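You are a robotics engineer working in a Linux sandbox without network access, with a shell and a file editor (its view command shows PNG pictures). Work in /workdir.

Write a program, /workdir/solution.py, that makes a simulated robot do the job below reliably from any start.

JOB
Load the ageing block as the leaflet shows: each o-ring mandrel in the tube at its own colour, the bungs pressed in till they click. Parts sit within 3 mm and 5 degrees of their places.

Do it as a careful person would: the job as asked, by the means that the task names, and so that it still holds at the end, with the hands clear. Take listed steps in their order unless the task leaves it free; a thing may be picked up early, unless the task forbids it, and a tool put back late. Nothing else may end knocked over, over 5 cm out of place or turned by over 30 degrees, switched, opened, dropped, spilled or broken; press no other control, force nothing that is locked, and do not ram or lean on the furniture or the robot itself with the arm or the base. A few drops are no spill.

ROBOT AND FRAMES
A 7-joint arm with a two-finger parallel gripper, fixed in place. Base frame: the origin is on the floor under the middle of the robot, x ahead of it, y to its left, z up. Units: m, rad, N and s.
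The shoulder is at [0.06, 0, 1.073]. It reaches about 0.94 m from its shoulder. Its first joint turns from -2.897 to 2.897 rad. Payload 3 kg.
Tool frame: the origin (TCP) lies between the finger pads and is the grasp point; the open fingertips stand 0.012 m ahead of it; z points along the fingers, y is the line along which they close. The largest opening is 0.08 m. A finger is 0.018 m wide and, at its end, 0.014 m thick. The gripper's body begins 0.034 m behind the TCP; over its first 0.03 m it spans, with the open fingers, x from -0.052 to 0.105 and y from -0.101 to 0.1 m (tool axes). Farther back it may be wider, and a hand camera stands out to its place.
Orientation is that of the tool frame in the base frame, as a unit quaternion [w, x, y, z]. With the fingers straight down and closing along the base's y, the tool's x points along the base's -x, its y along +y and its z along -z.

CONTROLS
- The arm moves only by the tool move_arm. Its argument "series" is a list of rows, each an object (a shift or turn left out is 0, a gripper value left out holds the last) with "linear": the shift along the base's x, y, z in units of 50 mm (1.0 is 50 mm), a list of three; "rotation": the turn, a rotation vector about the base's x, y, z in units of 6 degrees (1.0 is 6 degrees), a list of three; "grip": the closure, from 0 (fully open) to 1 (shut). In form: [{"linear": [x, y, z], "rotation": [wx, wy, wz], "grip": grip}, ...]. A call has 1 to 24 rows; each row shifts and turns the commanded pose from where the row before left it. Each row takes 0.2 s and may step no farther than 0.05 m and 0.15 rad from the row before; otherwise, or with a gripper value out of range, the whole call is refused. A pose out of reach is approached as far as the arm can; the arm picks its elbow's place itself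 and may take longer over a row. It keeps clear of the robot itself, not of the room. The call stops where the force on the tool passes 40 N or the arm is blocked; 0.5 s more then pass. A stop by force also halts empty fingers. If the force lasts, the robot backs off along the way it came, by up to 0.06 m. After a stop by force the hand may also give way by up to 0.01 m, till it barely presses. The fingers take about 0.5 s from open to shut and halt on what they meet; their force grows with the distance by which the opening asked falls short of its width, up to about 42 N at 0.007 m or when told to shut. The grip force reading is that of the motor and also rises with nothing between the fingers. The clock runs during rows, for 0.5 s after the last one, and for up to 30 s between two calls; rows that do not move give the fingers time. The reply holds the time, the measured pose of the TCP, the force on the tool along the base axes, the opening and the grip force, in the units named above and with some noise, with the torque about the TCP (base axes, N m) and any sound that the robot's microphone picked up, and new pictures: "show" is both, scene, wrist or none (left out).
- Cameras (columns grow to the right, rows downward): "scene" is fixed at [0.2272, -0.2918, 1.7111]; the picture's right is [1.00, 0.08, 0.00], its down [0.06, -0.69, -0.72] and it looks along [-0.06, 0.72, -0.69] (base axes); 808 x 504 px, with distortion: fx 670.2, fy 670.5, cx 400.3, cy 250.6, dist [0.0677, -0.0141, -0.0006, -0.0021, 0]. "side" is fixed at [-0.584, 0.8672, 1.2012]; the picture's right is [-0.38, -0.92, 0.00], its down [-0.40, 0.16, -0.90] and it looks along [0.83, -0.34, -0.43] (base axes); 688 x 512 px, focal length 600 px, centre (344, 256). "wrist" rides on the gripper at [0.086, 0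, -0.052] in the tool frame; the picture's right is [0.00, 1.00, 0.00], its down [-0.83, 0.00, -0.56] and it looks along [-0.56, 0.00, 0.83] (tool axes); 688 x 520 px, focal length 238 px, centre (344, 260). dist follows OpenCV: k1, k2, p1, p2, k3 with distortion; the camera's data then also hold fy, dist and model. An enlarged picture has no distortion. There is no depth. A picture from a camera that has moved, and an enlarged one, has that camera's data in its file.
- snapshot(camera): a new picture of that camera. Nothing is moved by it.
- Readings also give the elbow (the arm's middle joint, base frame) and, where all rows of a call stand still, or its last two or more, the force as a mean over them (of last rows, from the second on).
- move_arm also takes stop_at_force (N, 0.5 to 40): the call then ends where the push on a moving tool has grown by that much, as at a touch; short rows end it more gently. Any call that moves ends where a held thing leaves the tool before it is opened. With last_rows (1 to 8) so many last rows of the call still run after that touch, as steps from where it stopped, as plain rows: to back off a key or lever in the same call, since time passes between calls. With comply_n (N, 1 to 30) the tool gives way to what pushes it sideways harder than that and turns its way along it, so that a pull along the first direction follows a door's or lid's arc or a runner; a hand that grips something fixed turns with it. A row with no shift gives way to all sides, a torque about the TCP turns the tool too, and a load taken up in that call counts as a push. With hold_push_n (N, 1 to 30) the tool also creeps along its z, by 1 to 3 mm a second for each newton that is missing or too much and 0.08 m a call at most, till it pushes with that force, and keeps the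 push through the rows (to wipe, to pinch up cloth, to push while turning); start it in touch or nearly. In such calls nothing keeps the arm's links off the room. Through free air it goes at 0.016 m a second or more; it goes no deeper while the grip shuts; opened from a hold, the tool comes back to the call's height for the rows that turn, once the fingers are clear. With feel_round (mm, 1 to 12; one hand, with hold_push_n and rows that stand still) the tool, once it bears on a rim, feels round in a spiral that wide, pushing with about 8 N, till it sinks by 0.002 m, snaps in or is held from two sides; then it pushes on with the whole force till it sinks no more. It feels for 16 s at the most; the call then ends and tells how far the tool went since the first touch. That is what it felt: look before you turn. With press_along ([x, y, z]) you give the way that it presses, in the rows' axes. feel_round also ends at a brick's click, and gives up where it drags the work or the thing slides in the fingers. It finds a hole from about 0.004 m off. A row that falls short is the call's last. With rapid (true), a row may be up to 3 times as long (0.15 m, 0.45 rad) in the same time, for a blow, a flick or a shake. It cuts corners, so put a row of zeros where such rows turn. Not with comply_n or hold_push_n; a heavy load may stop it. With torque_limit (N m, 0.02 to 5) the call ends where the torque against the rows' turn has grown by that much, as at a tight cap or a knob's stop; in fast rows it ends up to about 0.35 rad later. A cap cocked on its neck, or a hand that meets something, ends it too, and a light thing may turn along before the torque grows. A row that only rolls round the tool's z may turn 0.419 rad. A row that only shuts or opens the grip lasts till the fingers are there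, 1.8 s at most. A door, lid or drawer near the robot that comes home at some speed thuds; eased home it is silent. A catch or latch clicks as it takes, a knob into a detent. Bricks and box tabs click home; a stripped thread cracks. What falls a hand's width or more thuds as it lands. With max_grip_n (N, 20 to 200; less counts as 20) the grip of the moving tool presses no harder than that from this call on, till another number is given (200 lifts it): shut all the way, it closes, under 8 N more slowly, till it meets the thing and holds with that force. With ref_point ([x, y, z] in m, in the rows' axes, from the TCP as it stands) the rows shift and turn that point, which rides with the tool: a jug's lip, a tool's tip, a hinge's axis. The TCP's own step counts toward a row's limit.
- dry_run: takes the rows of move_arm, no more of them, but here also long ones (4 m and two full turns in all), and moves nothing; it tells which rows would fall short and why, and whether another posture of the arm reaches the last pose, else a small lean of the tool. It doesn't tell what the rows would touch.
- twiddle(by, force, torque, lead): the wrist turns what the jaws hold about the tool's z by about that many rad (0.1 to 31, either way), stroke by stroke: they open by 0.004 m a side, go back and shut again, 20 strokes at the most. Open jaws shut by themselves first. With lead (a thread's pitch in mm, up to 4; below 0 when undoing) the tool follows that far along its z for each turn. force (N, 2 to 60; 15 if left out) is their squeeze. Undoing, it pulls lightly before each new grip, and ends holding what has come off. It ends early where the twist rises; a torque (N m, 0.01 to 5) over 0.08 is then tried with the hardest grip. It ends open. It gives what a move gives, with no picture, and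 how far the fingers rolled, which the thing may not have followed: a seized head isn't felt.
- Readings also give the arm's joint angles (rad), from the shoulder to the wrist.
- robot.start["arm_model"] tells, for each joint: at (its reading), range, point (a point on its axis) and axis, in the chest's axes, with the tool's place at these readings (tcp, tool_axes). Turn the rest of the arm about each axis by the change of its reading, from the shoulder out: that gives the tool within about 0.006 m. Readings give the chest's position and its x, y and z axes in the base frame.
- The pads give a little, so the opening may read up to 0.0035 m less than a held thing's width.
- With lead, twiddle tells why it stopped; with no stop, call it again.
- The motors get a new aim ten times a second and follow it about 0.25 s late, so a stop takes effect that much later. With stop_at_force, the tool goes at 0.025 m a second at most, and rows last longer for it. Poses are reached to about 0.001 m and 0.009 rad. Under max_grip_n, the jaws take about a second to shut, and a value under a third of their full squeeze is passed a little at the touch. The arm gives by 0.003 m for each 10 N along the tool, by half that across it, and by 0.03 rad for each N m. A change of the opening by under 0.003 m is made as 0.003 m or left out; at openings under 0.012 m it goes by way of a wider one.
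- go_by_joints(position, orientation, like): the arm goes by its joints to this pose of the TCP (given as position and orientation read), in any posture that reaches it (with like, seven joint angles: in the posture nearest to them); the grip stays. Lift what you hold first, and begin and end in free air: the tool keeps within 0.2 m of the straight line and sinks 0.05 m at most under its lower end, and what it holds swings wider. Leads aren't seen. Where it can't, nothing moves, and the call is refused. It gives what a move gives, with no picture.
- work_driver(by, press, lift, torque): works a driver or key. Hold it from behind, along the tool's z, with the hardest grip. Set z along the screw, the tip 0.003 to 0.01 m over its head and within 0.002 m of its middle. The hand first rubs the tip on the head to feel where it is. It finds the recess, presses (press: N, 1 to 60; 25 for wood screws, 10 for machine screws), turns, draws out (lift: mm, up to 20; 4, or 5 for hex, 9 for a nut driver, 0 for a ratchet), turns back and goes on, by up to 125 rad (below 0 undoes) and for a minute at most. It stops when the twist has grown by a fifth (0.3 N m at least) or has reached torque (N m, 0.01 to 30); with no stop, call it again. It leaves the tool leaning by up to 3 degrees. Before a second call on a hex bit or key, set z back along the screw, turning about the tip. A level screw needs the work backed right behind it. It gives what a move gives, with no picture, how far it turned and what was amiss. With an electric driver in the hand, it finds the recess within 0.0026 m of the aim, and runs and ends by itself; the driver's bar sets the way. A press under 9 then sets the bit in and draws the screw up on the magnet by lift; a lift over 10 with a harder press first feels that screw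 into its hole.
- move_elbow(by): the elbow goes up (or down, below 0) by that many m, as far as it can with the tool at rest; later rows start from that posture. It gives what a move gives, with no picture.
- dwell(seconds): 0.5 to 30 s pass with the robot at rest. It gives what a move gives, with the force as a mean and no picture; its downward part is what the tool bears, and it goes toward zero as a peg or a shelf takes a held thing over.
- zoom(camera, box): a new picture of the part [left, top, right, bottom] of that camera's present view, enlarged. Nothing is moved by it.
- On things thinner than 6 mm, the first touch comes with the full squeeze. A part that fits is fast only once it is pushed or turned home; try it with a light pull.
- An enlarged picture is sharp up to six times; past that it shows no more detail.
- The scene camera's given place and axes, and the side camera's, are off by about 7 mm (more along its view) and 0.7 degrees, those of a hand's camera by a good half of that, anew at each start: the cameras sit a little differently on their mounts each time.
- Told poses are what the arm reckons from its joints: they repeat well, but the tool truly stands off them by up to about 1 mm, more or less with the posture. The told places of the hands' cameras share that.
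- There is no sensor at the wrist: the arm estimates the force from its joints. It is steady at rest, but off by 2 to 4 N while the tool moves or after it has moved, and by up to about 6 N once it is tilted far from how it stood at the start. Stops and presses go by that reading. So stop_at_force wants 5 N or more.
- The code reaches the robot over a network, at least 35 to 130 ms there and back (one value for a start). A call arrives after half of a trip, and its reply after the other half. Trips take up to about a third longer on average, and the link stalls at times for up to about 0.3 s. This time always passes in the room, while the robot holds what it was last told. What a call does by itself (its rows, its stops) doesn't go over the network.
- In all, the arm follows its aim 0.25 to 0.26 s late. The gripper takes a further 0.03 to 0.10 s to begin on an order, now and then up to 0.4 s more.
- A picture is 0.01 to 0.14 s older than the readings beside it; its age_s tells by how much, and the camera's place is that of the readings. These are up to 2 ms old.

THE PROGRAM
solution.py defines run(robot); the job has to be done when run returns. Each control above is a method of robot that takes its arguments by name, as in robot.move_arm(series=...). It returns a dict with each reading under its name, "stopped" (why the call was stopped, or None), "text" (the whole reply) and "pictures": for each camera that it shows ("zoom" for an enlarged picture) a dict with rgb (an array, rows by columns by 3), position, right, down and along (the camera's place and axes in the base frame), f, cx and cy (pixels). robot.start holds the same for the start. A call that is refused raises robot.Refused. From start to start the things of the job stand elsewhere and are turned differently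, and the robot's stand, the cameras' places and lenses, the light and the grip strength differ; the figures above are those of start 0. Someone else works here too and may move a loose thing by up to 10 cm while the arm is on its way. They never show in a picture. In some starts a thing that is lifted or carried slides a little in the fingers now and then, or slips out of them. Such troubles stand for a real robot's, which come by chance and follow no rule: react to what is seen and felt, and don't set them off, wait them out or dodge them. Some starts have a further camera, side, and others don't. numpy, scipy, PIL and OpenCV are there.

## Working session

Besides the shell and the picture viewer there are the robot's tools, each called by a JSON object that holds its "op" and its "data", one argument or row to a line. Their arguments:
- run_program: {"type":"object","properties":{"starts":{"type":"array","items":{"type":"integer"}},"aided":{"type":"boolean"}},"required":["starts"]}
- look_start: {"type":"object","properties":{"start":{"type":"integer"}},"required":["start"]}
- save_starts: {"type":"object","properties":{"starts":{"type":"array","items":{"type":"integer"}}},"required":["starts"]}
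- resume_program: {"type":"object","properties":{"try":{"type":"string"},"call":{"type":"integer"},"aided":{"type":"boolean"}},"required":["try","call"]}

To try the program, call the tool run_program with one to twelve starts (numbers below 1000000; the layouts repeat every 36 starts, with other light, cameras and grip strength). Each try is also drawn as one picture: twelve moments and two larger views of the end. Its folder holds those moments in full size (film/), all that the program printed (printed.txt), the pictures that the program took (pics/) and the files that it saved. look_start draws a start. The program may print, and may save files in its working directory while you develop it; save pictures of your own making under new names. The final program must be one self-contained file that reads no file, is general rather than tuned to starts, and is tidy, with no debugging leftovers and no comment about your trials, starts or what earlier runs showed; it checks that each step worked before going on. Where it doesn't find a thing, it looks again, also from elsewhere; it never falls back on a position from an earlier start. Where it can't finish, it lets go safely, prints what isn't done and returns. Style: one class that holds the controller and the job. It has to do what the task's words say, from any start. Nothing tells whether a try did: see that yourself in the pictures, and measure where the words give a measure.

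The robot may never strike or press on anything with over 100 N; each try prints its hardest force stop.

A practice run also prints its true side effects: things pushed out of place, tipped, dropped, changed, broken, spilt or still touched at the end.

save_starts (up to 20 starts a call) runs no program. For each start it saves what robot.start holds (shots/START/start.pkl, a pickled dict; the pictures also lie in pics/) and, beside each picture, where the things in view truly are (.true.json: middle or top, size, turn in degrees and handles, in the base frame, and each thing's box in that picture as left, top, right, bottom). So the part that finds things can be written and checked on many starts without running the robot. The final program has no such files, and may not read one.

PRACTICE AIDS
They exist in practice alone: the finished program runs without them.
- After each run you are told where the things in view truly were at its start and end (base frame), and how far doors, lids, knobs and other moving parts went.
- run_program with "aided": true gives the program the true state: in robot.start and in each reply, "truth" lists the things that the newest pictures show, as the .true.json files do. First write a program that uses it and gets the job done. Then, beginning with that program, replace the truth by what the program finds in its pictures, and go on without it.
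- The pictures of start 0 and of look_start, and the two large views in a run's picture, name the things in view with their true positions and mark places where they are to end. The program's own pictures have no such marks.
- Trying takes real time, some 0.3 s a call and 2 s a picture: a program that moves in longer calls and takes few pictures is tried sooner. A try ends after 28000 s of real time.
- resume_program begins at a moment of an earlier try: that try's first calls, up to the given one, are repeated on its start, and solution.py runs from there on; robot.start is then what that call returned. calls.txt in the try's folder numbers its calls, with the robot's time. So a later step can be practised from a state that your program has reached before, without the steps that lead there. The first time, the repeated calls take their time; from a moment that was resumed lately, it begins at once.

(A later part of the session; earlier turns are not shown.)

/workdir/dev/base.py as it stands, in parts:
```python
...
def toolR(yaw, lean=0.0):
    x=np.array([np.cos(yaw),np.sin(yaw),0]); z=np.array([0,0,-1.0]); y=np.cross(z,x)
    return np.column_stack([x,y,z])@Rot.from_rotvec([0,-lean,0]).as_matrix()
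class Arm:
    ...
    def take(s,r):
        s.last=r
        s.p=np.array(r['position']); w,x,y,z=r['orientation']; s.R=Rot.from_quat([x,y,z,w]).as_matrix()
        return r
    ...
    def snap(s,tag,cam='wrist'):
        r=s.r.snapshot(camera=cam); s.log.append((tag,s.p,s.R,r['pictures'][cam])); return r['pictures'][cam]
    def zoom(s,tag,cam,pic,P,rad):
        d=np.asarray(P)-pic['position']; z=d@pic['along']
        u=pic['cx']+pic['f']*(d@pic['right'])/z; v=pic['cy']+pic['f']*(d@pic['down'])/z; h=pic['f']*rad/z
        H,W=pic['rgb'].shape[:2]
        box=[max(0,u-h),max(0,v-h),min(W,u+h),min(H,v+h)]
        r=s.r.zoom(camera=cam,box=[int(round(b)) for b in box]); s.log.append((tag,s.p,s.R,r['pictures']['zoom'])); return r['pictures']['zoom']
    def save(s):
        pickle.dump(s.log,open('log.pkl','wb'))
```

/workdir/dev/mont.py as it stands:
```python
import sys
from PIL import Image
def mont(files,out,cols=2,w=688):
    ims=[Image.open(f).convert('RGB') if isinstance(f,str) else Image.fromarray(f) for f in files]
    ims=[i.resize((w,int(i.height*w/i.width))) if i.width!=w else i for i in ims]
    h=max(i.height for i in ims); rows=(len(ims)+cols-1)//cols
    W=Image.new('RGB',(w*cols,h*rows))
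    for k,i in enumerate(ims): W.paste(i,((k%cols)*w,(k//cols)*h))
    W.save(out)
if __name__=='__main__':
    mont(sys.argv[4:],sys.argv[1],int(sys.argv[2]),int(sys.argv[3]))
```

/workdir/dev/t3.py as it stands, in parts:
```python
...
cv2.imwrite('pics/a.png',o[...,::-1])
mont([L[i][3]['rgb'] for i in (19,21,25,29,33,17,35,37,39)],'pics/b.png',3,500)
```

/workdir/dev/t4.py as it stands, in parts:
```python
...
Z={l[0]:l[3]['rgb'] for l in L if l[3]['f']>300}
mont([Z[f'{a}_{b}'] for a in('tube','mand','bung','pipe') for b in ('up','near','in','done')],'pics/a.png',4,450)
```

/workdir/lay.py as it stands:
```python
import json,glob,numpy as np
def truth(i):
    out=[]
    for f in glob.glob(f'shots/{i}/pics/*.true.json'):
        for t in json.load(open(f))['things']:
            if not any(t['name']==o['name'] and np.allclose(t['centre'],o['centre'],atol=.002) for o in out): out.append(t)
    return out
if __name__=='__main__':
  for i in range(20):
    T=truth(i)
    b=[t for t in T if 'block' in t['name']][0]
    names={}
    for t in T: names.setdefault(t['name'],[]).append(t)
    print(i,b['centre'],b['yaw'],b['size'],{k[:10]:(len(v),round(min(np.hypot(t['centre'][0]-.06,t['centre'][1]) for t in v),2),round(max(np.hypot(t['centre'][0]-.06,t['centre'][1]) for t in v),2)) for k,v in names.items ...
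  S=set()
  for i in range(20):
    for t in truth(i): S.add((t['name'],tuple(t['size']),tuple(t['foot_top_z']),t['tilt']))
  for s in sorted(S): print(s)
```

{"op": "resume_program", "data": {
  "try": "006_start0",
  "call": 145,
  "aided": true
}}

```text
start 0: the program ran to its end; ended at 129 s after 10 calls; force stops 1, the hardest at 43 N; side effects: ab bung1 is still touched; picture: runs/007_start0/film.png
truly, at the start (base frame, m): ageing block middle [0.205, 0.624, 0.757], turned -33.0 degrees; ageing tube middle [-0.149, 0.755, 0.772], turned 0.0 degrees; ageing tube middle [0.018, 0.573, 0.772], turned -115.0 degrees; ageing tube middle [0.026, 0.82, 0.776], turned 64.0 degrees; ageing tube middle [0.084, 0.793, 0.776], turned 64.0 degrees; o-ring mandrel middle [0.413, 0.41, 0.762], turned 16.0 degrees; o-ring mandrel middle [0.257, 0.331, 0.762], turned 50.0 degrees; o-ring mandrel middle [0.385, 0.358, 0.762], turned -17.0 degrees; o-ring mandrel middle [0.336, 0.336, 0.762], turned 86.0 degrees; vent pipe middle [0.274, 0.464, 0.766], turned 49.0 degrees; vent pipe middle [0.309, 0.434, 0.766], turned 49.0 degrees; vent pipe middle [0.304, 0.499, 0.766], turned 49.0 degrees; vent pipe middle [0.339, 0.469, 0.766], turned 49.0 degrees; bored bung middle [0.087, 0.56, 0.742], turned 27.0 degrees; bored bung middle [0.141, 0.424, 0.742], turned 150.0 degrees; bored bung middle [0.062, 0.617, 0.742], turned -122.0 degrees
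truly, at the end (base frame, m): ageing block middle [0.205, 0.624, 0.757], turned -33.0 degrees; ageing tube middle [-0.149, 0.755, 0.772], turned 0.0 degrees; ageing tube middle [0.234, 0.617, 0.788], turned -118.0 degrees; ageing tube middle [0.026, 0.82, 0.776], turned 64.0 degrees; ageing tube middle [0.084, 0.793, 0.776], turned 64.0 degrees; o-ring mandrel middle [0.413, 0.41, 0.762], turned 16.0 degrees; o-ring mandrel middle [0.257, 0.331, 0.762], turned 50.0 degrees; o-ring mandrel middle [0.234, 0.616, 0.781], turned -22.0 degrees; o-ring mandrel middle [0.336, 0.336, 0.762], turned 86.0 degrees; vent pipe middle [0.274, 0.464, 0.766], turned 49.0 degrees; vent pipe middle [0.309, 0.434, 0.766], turned 49.0 degrees; vent pipe middle [0.304, 0.499, 0.766], turned 49.0 degrees; vent pipe middle [0.339, 0.469, 0.766], turned 49.0 degrees; bored bung middle [0.087, 0.56, 0.742], turned 27.0 degrees; bored bung middle [0.234, 0.618, 0.83], turned 152.0 degrees; bored bung middle [0.062, 0.617, 0.742], turned -122.0 degrees
[0.2346 0.6178 0.8372] [-2.7, -0.8, 20.5] None ['heard: snap'] []
[0.2346 0.6179 0.8372] [-3.4, -2.7, 25.2] None [] []
[0.2344 0.6179 0.8372] [-2.4, -2.3, 26.6] None [] []
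[0.2345 0.618  0.8371] [-3.9, -3.6, 28.7] None [] []
[0.2345 0.6181 0.8369] [-2.7, -4.4, 32.3] None [] []
[0.2343 0.6185 0.8365] [-2.7, -4.6, 33.1] None [] []
[0.2343 0.6186 0.8365] [-3.1, -6.5, 36.8] None [] []
[0.2343 0.6185 0.8364] [-3.1, -5.4, 40.2] None [] []
[0.2344 0.6187 0.8369] [-3.8, -2.9, 7.3] stopped in row 1: the force on the tool passed its limit at 43 N (the readings are from after the stop); the commanded pose is now the measured one ['stops so far: 1, the hardest at 43 N', 'stopped in row 1: the force on the tool passed its limit at 43 N (the readings are from after the stop); the commanded pose is now the measured one'] []
[('tube', [0.745, 0.831], 1), ('drel', [0.749, 0.814], 1), ('bung', [0.818, 0.843], 1)]
t: 129.4
position: [0.2344, 0.6188, 0.8369]
orientation: [0.003, -0.478, 0.878, -0.001]
force: [-3.3, -2.9, 7.1]
mean force: [-3.29, -2.86, 7.1]
moment: [-0.39, -0.16, 0.13]
grip_width: 0.032
finger_force: 41.4
joint angles: [0.764, 0.702, 0.578, 1.829, -0.541, 0.77, 0.637]
elbow: [0.214, 0.21, 1.27]
joints allow a turn about the tool's z of: [2.269, -4.538]
chest position: [0.0001, -0.0, 1.073]
chest axes: [[1.0, 0.0, 0.0001], [0.0, 1.0, 0.0002], [-0.0001, -0.0002, 1.0]]
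stops so far: 1, the hardest at 43 N
```

```bash
cd /workdir; grep -A4 "grip 0.0263" runs/006_start0/printed.txt | cut -c1-150; cat > dev/t5.py <<'E'
import json,numpy as np,cv2,pickle,sys
sys.path.insert(0,'.'); sys.path.insert(0,'dev')
from scipy.optimize import least_squares
from lay import truth
d=json.load(open('runs/003_start0/pics/001_zoom.json'))
C=np.array([d['right'],d['down'],d['along']]); c=np.array(d['position'])
def pr(P):
    q=(P-c)@C.T; return q[:,:2]/q[:,2:]*d['f']+[d['cx'],d['cy']]
obs=np.array([[172,271],[458,499],[282,12],[623,215]])
def corners(x):
    ex=np.array([np.cos(x[2]),np.sin(x[2]),0]); ey=np.array([-ex[1],ex[0],0]); up=ey*np.sin(x[5])+np.array([0,0,np.cos(x[5])]); o=np.array([x[0],x[1],.731])
    return np.array([o-ex*x[3]/2,o+ex*x[3]/2,o-ex*x[3]/2+up*x[4],o+ex*x[3]/2+up*x[4]])
s=least_squares(lambda x:(pr(corners(x))-obs).ravel(),[.25,.7,-.7,.4,.3,.5]); print(s.x,np.degrees(s.x[[2,5]]),s.fun.round(1),corners(s.x))
# colours
def proj(p,P):
    q=(np.atleast_2d(P)-p['position'])@np.array([p['right'],p['down'],p['along']]).T; u=q[:,:2]/q[:,2:]
    if 'dist' in p:
        k=p['dist']; r2=(u**2).sum(1,keepdims=True); u=u*(1+k[0]*r2+k[1]*r2**2)
    return u*p['f']+[p['cx']-.5,p['cy']-.5]
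from mont import mont
mont([pickle.load(open(f'shots/{i}/start.pkl','rb'))['pictures']['wrist']['rgb'] for i in range(2,14)],'pics/a.png',4,440)
L=pickle.load(open('runs/004_start0/log.pkl','rb'))
ims=[]
for i,(ax,lim) in ((3,(0,(-.08,.13))),(4,(1,(-.12,.12)))):
    tag,p,R,pic=L[i]
    u,v=np.meshgrid(np.arange(lim[0],lim[1],.0003),np.arange(-.17,.03,.0003))
    uv=proj(pic,(p+u[...,None]*R[:,ax]+v[...,None]*R[:,2]).reshape(-1,3)).reshape(*u.shape,2).astype(np.float32)
    o=cv2.remap(pic['rgb'],uv[...,0],uv[...,1],1)
    for k in range(-120,130,20):
        X=int((k/1e3-lim[0])/.0003); cv2.line(o,(X,0),(X,700),(255,0,255) if k==0 else (255,255,0),1); cv2.putText(o,str(k),(X+2,12),0,.4,(255,0,0))
        Y=int((k/1e3+.17)/.0003); cv2.line(o,(0,Y),(900,Y),(255,0,255) if k==0 else (255,255,0),1); cv2.putText(o,str(k),(2,Y-2),0,.4,(255,0,0))
    ims.append(o)
cv2.imwrite('pics/b.png',np.hstack(ims)[...,::-1])
E
python3 dev/t5.py
```

```text
grip 0.0263 39.8 [0.1, -0.4, 0.3] 96.1
go [0.141  0.424  0.8715] err mm [-0.6 -0.1 -0.1] rot [ 0.0037 -0.0026  0.0049] F [0.3, -0.8, 1.0] w 0.0263 t 98.9 None
go [0.2341 0.6162 0.8715] err mm [ 0.4 -0.2 -0.6] rot [-0.001   0.0018 -0.0023] F [-0.1, -1.8, -0.2] w 0.0263 t 102.3 None
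go [0.2341 0.6162 0.8465] err mm [-0.   0.1  1.4] rot [ 0.0002 -0.0045 -0.0023] F [-0.5, -0.3, 4.3] w 0.0319 t 105.0 None
go [0.2341 0.6162 0.8465] err mm [-0.1  0.4  1.1] rot [-0.0019  0.0035  0.0049] F [-0.5, -0.9, 5.2] w 0.032 t 107.0 None
[ 0.25719534  0.68546037 -0.79498808  0.42336319  0.30128532  0.51821746] [-45.54946182  29.69167342] [-0.7 -1.2  1.1  1.4  0.9  0.9 -1.2 -1.2] [[0.10895615 0.83657039 0.731     ]
 [0.40543454 0.53435035 0.731     ]
 [0.21548933 0.94107963 0.99272762]
 [0.51196772 0.63885959 0.99272762]]
```

View /workdir/pics/a.png

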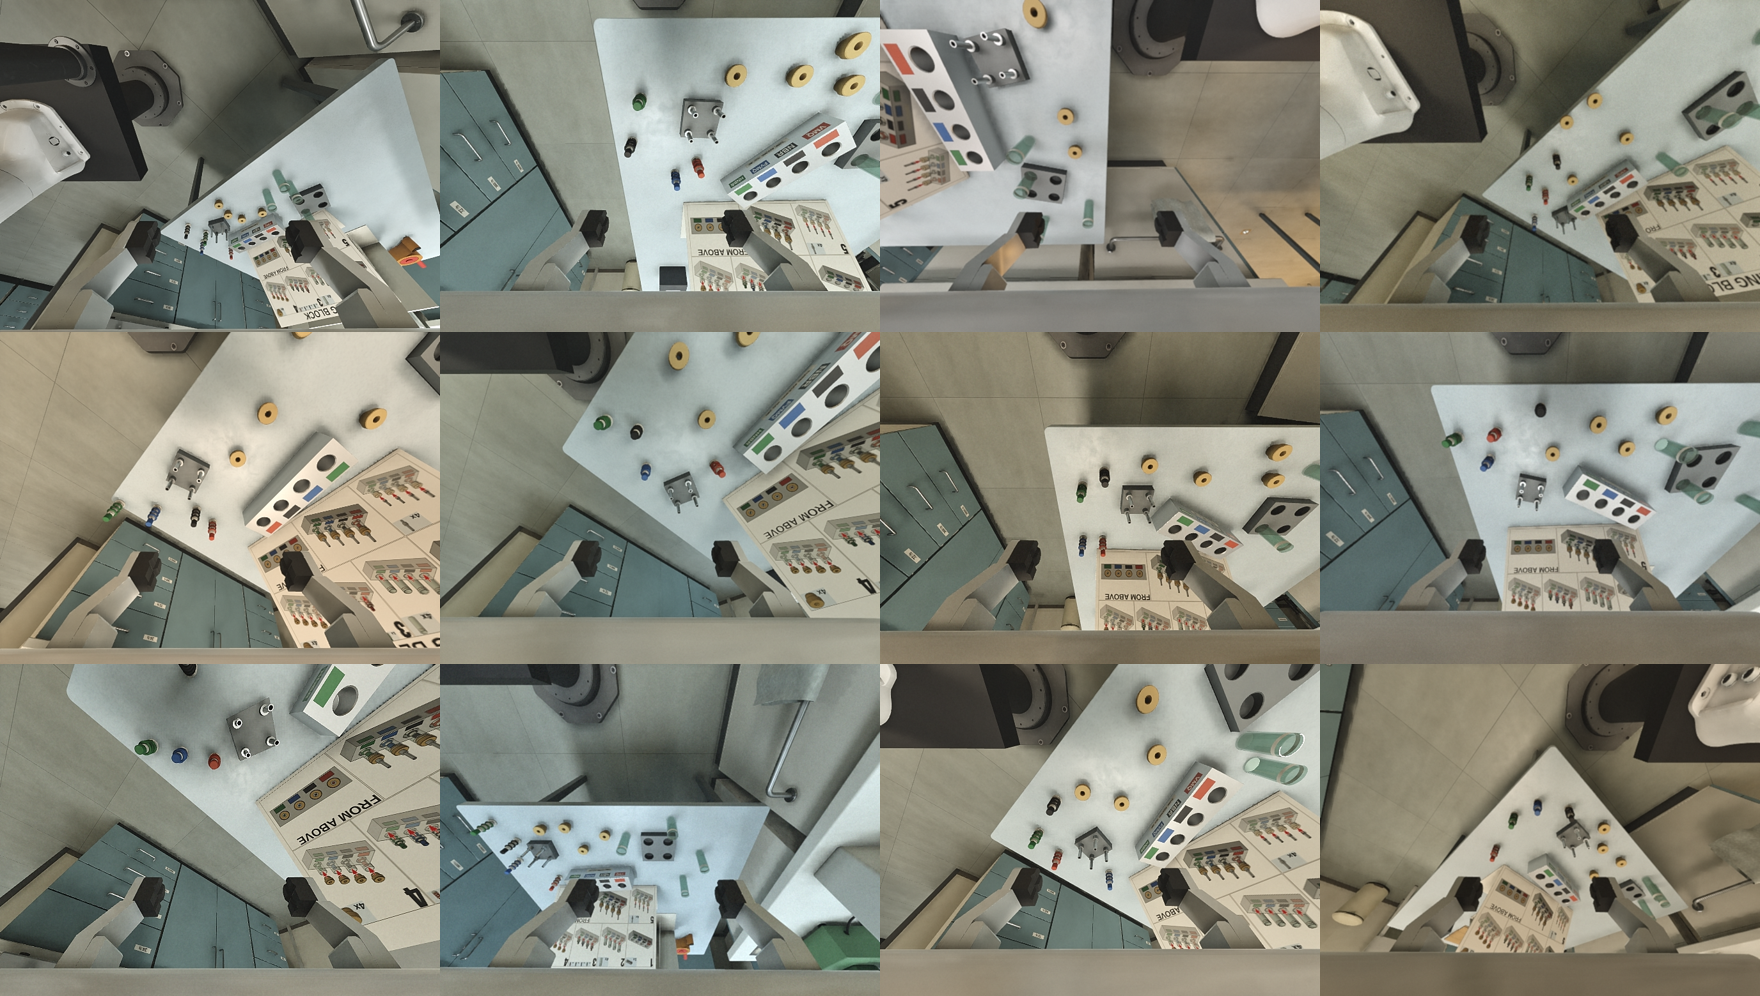

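View /workdir/pics/b.png

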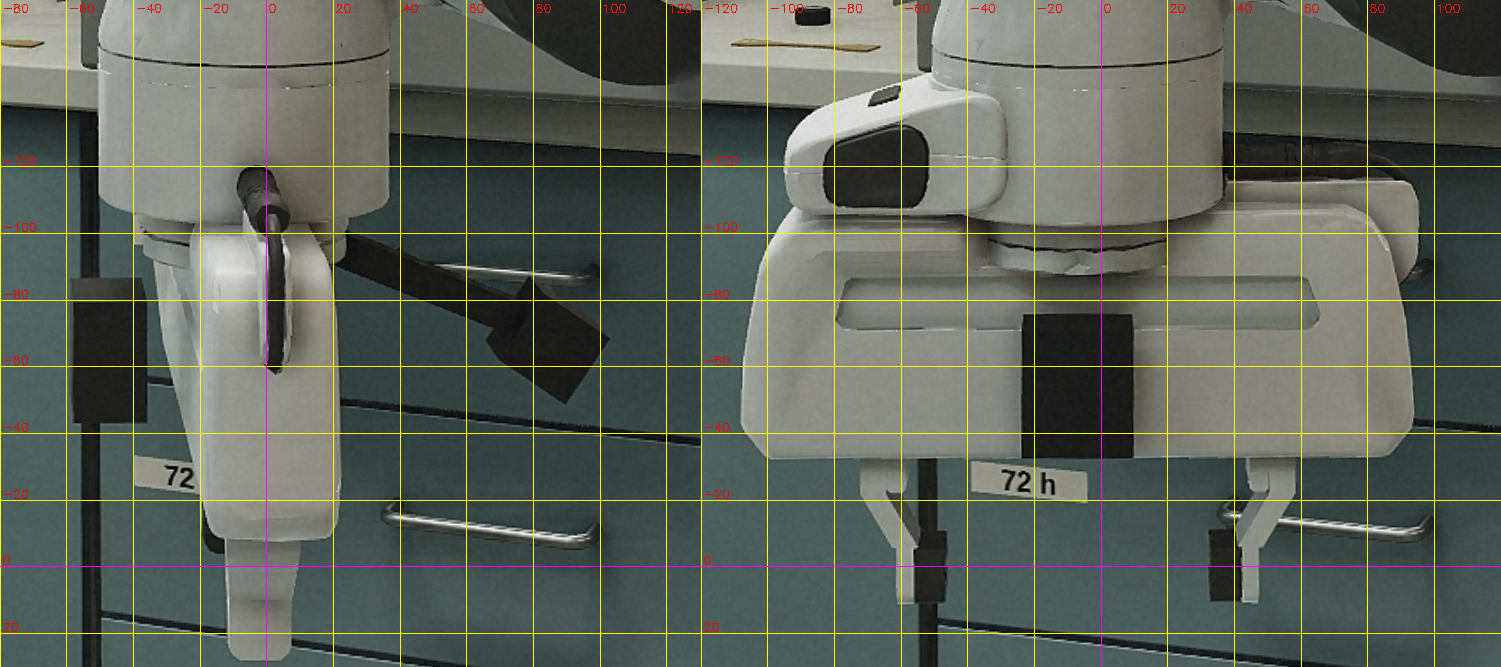

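```bash
cd /workdir; cat > dev/t4.py <<'E'
import pickle,sys
sys.path.insert(0,'dev')
from mont import mont
L=pickle.load(open('runs/006_start0/log.pkl','rb'))
Z={l[0]:l[3]['rgb'][300:440,230:430] for l in L if l[3]['f']<300}
mont([Z[f'bung_{b}'] for b in ('at','shut','up','over','near','in')],'pics/a.png',3,500)
E
python3 dev/t4.py
```

```text
(no output)
```

View /workdir/pics/a.png

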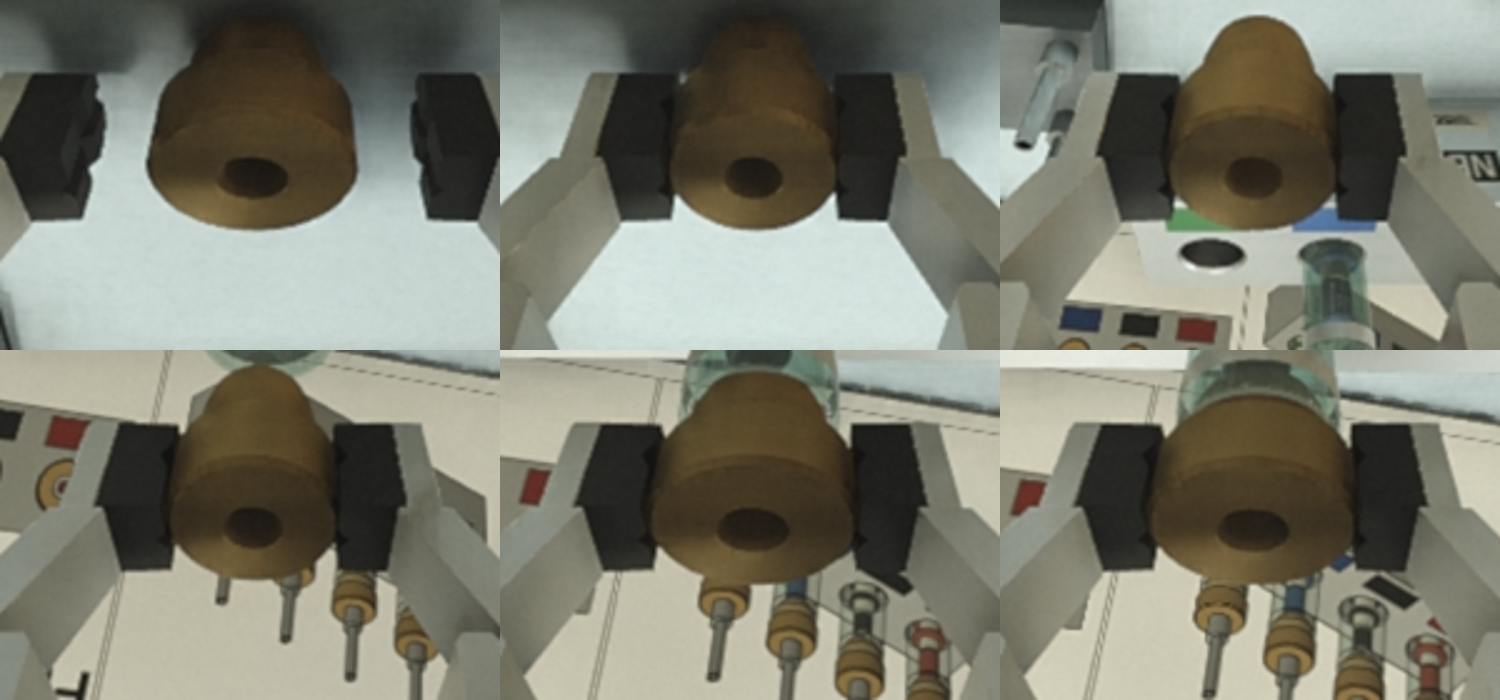

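```bash
cd /workdir; mkdir -p src; cat > src/10_head.py <<'E'
"""Loads the tube ageing block: tubes, mandrels by colour, bungs, vent pipes.

Everything is located with the hand camera, which is first calibrated on the block.
Parts are found by their colours and measured by fitting their outlines to edges.
Grasps and paths are chosen against a model of the hand and of what stands on the bench.
A pose is a 4 x 4 matrix; a part's frame has its origin in the foot and z along its axis.
"""
import itertools
from types import SimpleNamespace as Record

import cv2
import numpy as np
from scipy.optimize import least_squares
from scipy.spatial.transform import Rotation

MM = 0.001
DEG = np.pi / 180
UP = np.array([0.0, 0.0, 1.0])

# The robot.
SHOULDER = np.array([0.06, 0.0, 1.073])
CAMERA_MOUNT = np.array([0.086, 0.0, -0.052])
FULL_OPENING = 80 * MM
FINGERTIP = 12 * MM
USUAL_BENCH_HEIGHT = 0.73

# The block; its frame lies in the middle of its top, with x along the stations.
STATIONS = ("red", "black", "blue", "green")
BLOCK_SIZE = np.array([240, 75, 55]) * MM
STATION_X = (np.arange(4) - 1.5) * 57.2 * MM
HOLE_Y, HOLE_RADIUS, HOLE_DEPTH = 9 * MM, 16.8 * MM, 40 * MM
PATCH_Y, PATCH_SIZE = -23.5 * MM, np.array([38, 19]) * MM

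# The leaflet's face: width, length up the slope, lean from the vertical.
LEAFLET_WIDTH, LEAFLET_LENGTH, LEAFLET_LEAN = 0.425, 0.303, 30 * DEG

# Which way each material's logarithmic RGB differs from a neutral grey.
TINTS = {
    "red": (0.8, -0.35, -0.45),
    "green": (-0.45, 0.8, -0.35),
    "blue": (-0.7, 0.0, 0.7),
    "black": (-0.4, -0.4, -0.4),
    "rubber": (0.6, 0.2, -0.8),
    "glass": (-0.8, 0.55, 0.25),
    "band": (0.5, 0.0, -0.5),
    "plain": (0.0, 0.0, 0.0),
}


E
cat > src/20_geom.py <<'E'
def make_pose(position, turn=(0.0, 0.0, 0.0)):
    """The pose with this position and rotation (a matrix or a rotation vector)."""
    pose = np.eye(4)
    pose[:3, :3] = turn if np.ndim(turn) == 2 else Rotation.from_rotvec(turn).as_matrix()
    pose[:3, 3] = position
    return pose


def apply(pose, points):
    return np.asarray(points) @ pose[:3, :3].T + pose[:3, 3]


def unit(vectors):
    vectors = np.asarray(vectors, float)
    return vectors / (np.linalg.norm(vectors, axis=-1, keepdims=True) + 1e-12)


def wrap(angle):
    return (angle + np.pi) % (2 * np.pi) - np.pi


def heading(angle):
    return np.stack([np.cos(angle), np.sin(angle), np.zeros_like(angle)], axis=-1)


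def bearing(point):
    """The direction in which a point lies from the shoulder."""
    return np.arctan2(point[1] - SHOULDER[1], point[0] - SHOULDER[0])


def tool_axes(yaw, lean=0.0):
    """Fingers down and the camera towards yaw; a lean tips the fingers away from the camera."""
    x = heading(yaw)
    upright = np.column_stack([x, np.cross(-UP, x), -UP])
    return upright @ Rotation.from_rotvec([0, -lean, 0]).as_matrix()


def lattice(*axes):
    """All combinations of the given values, one to a row."""
    return np.stack(np.meshgrid(*axes, indexing="ij"), axis=-1).reshape(-1, len(axes))


def span(reach, step):
    count = int(round(reach / step))
    return np.arange(-count, count + 1) * step


E
cat > src/30_view.py <<'E'
def make_view(picture):
    """A picture with its camera; `log` holds the logarithm of its colours."""
    return Record(
        log=np.log(picture["rgb"].astype(np.float32) + 12),
        eye=np.array(picture["position"], float),
        axes=np.array([picture["right"], picture["down"], picture["along"]], float),
        focal=picture["f"],
        centre=np.array([picture["cx"], picture["cy"]]) - 0.5,
        radial=np.array(picture.get("dist", (0.0, 0.0)))[:2],
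        tool=None,
        slopes={},
    )


def project(view, points):
    """Pixel coordinates; far outside the picture for points behind the camera."""
    local = (points - view.eye) @ view.axes.T
    flat = local[..., :2] / np.maximum(local[..., 2:], 1e-3)
    if view.radial.any():
        r2 = np.minimum((flat**2).sum(-1, keepdims=True), 1.0)
        flat = flat * (1 + view.radial[0] * r2 + view.radial[1] * r2**2)
    return np.where(local[..., 2:] > 1e-3, flat * view.focal + view.centre, -1e4)


def pixel_size(view, point):
    return max((point - view.eye) @ view.axes[2], 0.02) / view.focal


def in_picture(view, pixels, margin=1):
    height, width = view.log.shape[:2]
    return ((pixels > margin) & (pixels < (width - 1 - margin, height - 1 - margin))).all(-1)


def sample(image, pixels):
    """The image's values at pixels of any shape; zero outside it."""
    flat = np.clip(pixels.reshape(-1, 2), -1e4, 1e4).astype(np.float32)
    padded = np.resize(flat, (len(flat) // 1024 + 1, 1024, 2))
    values = cv2.remap(image, padded, None, cv2.INTER_LINEAR)
    return values.reshape(-1, *image.shape[2:])[: len(flat)].reshape(*pixels.shape[:-1], *image.shape[2:])


def ramp(value, low, high):
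    return np.clip((value - low) / (high - low), 0, 1)


def peaks(score, floor, distance):
    """Indices of a map's local maxima over the floor, best first."""
    size = 2 * distance + 1
    tops = cv2.dilate(score.astype(np.float32), np.ones((size, size), np.uint8))
    found = np.argwhere((score.astype(np.float32) >= tops) & (score > floor))
    kept = []
    for index in found[np.argsort(-score[tuple(found.T)])]:
        if all(np.abs(index - other).max() > distance for other in kept):
            kept.append(index)
    return kept


def block_likeness(view, poses):
    """How well the four patches stand out, each in its colour, from a pale top at each pose."""
    inside = lattice([-11 * MM, 0, 11 * MM], [-3 * MM, 3 * MM], [0.0])
    beside = lattice([-27.5 * MM, 27.5 * MM], [-3 * MM, 3 * MM], [0.0])
    patches = lattice(STATION_X, [PATCH_Y], [0.0])[:, None] + np.vstack([inside, beside])
    points = np.einsum("nij,ksj->nksi", poses[:, :3, :3], patches) + poses[:, None, None, :3, 3]
    pixels = project(view, points)
    colours = sample(view.log, pixels)
    step = colours[:, :, : len(inside)] - colours[:, :, len(inside):].mean(2, keepdims=True)
    tinted = (step * np.array([TINTS[name] for name in STATIONS])[:, None]).sum(-1)
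    likeness = ramp(tinted, 0.05, 0.45) * ramp(-step.mean(-1), 0.1, 0.4)
    return (likeness.mean(2) * in_picture(view, pixels).all(2)).prod(1) ** 0.25


def spot_block(view, height):
    """The likeliest pose of the block's top in one picture, and its likeness."""
    xs = ys = span(1.0, 5 * MM)
    cells = lattice(xs, ys, [height])
    blueness = sample(view.log, project(view, cells)) @ TINTS["blue"]
    blueness = cv2.blur(blueness.reshape(len(xs), len(ys)).astype(np.float32), (3, 3))
    blueness -= cv2.blur(blueness, (15, 15))
    spots = [np.array([xs[i], ys[j], height]) for i, j in peaks(blueness, 0.1, 3)[:40]]
    blue_patch = make_pose([-STATION_X[STATIONS.index("blue")], -PATCH_Y, 0])
    turns = np.array([make_pose([0, 0, 0], UP * yaw) @ blue_patch for yaw in np.arange(0, 360, 2) * DEG])
    best = (0.0, None)
    for spot in spots:
        poses = np.concatenate([make_pose(spot + shift) @ turns for shift in lattice(*[span(4 * MM, 4 * MM)] * 2, [0])])
        likeness = block_likeness(view, poses)
        if likeness.max() > best[0]:
            best = (likeness.max(), poses[likeness >= 0.98 * likeness.max()].mean(0))
    if best[1] is None:
        return best
    return best[0], make_pose(best[1][:3, 3], UP * np.arctan2(best[1][1, 0], best[1][0, 0]))


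E
cat > dev/lib.py <<'E'
import glob,sys,pickle
sys.path.insert(0,'/workdir'); sys.path.insert(0,'/workdir/dev')
for _f in sorted(glob.glob('/workdir/src/*.py')): exec(compile(open(_f).read(),_f,'exec'))
from mont import mont
from lay import truth
np.set_printoptions(precision=3,suppress=True,linewidth=160)
E
cat > dev/t6.py <<'E'
exec(open('/workdir/dev/lib.py').read())
import time
for i in range(20):
    d=pickle.load(open(f'shots/{i}/start.pkl','rb')); b=[t for t in truth(i) if 'block' in t['name']][0]
    s=f'{i:2d} '
    for k,p in d['pictures'].items():
        t=time.time(); l,P=spot_block(make_view(p),.785)
        s+=f' {k} {l:.2f} '+('' if P is None else f"e={np.linalg.norm(P[:2,3]-b['centre'][:2])*1e3:4.0f} a={wrap(np.arctan2(P[1,0],P[0,0])-b['yaw']*DEG)/DEG:4.0f}")
    print(s,round(time.time()-t,2))
E
python3 dev/t6.py
```

```text
 0  scene 0.83 e=  23 a=   0 wrist 0.80 e=   5 a=   0 side 0.87 e=  12 a=   1 0.38
 1  scene 0.87 e=   6 a=   1 wrist 0.82 e=   4 a=  -0 side 0.86 e=   4 a=   1 0.45
 2  scene 0.84 e=   5 a=   0 wrist 0.85 e=  12 a=  -0 side 0.84 e=   8 a=   0 0.25
 3  scene 0.86 e=  19 a=   0 wrist 0.75 e=   8 a=  -1 side 0.72 e=  22 a=   1 0.2
 4  scene 0.85 e=  14 a=   0 wrist 0.84 e=   2 a=  -1 side 0.66 e=  18 a=   0 0.26
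 5  scene 0.81 e=  12 a=   0 wrist 0.80 e=  10 a=   1 side 0.68 e=  18 a=   1 0.59
 6  scene 0.87 e=  12 a=  -1 wrist 0.87 e=   5 a=   0 side 0.79 e=   7 a=  -1 0.16
 7  scene 0.89 e=  39 a=   1 wrist 0.05 e= 444 a= -85 side 0.57 e=  21 a=   1 0.34
 8  scene 0.88 e=  41 a=  -0 wrist 0.86 e=   4 a=  -0 side 0.79 e=   7 a=  -1 0.18
 9  scene 0.89 e=   7 a=   1 wrist 0.79 e=  11 a=   1 side 0.75 e=  15 a=   1 0.17
10  scene 0.84 e=  23 a=   0 wrist 0.18 e= 229 a= -31 side 0.67 e=  19 a=  -0 0.42
11  scene 0.82 e=  12 a=   0 wrist 0.26 e=  37 a=   1 side 0.78 e=   6 a=   0 0.39
12  scene 0.82 e=  16 a=   1 wrist 0.81 e=  11 a=  -0 side 0.78 e=  13 a=  -1 0.34
13  scene 0.88 e=   3 a=   1 wrist 0.75 e=   7 a=  -0 side 0.55 e=   4 a=   1 0.29
14  scene 0.80 e=   8 a=   0 wrist 0.82 e=  16 a=   0 side 0.47 e=  15 a=   1 0.34
15  scene 0.75 e=  10 a=   0 wrist 0.23 e=  41 a=  -1 side 0.86 e=  31 a=   2 0.48
16  scene 0.81 e=  13 a=   0 wrist 0.87 e=  12 a=   0 side 0.61 e=  18 a=  -2 0.26
17  scene 0.82 e=  16 a=  -1 wrist 0.76 e=   8 a=   0 side 0.68 e= 906 a= -91 0.51
18  scene 0.77 e=  18 a=   0 wrist 0.29 e=   8 a=   1 side 0.81 e=  12 a=  -1 0.11
19  scene 0.83 e=  17 a=  -1 wrist 0.75 e=  14 a=   1 side 0.72 e=   4 a=  -1 0.18
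```

```bash
cd /workdir; cat src/10_head.py src/20_geom.py src/30_view.py dev/base.py > solution.py; sed -i "s/^        print('go'.*/        pass/" solution.py; cat >> solution.py <<'E'
def run(robot):
    a=Arm(robot)
    T=list(robot.start['truth'])
    l,B=spot_block(make_view(robot.start['pictures']['scene']),.785)
    b=B[:3,3]; az=bearing(b); rb=np.hypot(b[0]-.06,b[1])
    a.go([a.p[0],a.p[1],1.05])
    def dw(): a.take(robot.dwell(seconds=0.5))
    def yawnow():
        x=a.R[:,0]; return bearing(a.p)+np.pi+wrap(np.arctan2(x[1],x[0])-bearing(a.p)-np.pi+.5)-.5
    def go(p,yaw,lean=0):
        y0=yawnow()
        if abs(yaw-y0)>2: a.go((a.p+p)/2,toolR((yaw+y0)/2,lean))
        a.go(p,toolR(yaw,lean)); dw()
    for r,d in ((.42,30),(.42,0),(.42,-30),(.6,-25),(.6,0),(.6,25)):
        t=az+d*DEG
        p=SHOULDER+heading(t)*r; p[2]=1.04
        go(p,t+np.pi); a.snap('survey')
    for d,lean,back,h in ((0,0,.03,.17),(70,0,.05,.15),(0,25,.08,.15),(-70,0,.05,.15),(0,-15,.03,.14)):
        go(b-heading(az)*back+UP*h,az+np.pi+d*DEG,lean*DEG)
        w=a.snap('calw'); a.zoom('cal','wrist',w,b,.105)
    seen={}
    for t in T:
        c=np.array(t['centre'])
        if 'block' in t['name'] or seen.get(t['name'],0)>=(2 if 'tube' in t['name'] else 1): continue
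        seen[t['name']]=seen.get(t['name'],0)+1
        far=np.hypot(c[0]-.06,c[1])>.76
        lean=25*DEG if far else 0
        a.go([a.p[0],a.p[1],.95]); 
        p=np.array([c[0],c[1],.95])-heading(bearing(c))*(.06 if far else 0)
        go(p,bearing(c)+np.pi,lean); p[2]=t['foot_top_z'][1]+.06+far*.02; p[2]=max(p[2],.86); go(p,bearing(c)+np.pi,lean)
        w=a.snap('hoverw'); a.zoom(('hover',t),'wrist',w,c,.05 if 'tube' in t['name'] else .04)
    a.log.append(('truth',T,B,None))
    a.save()
E
```

```text
(no output)
```

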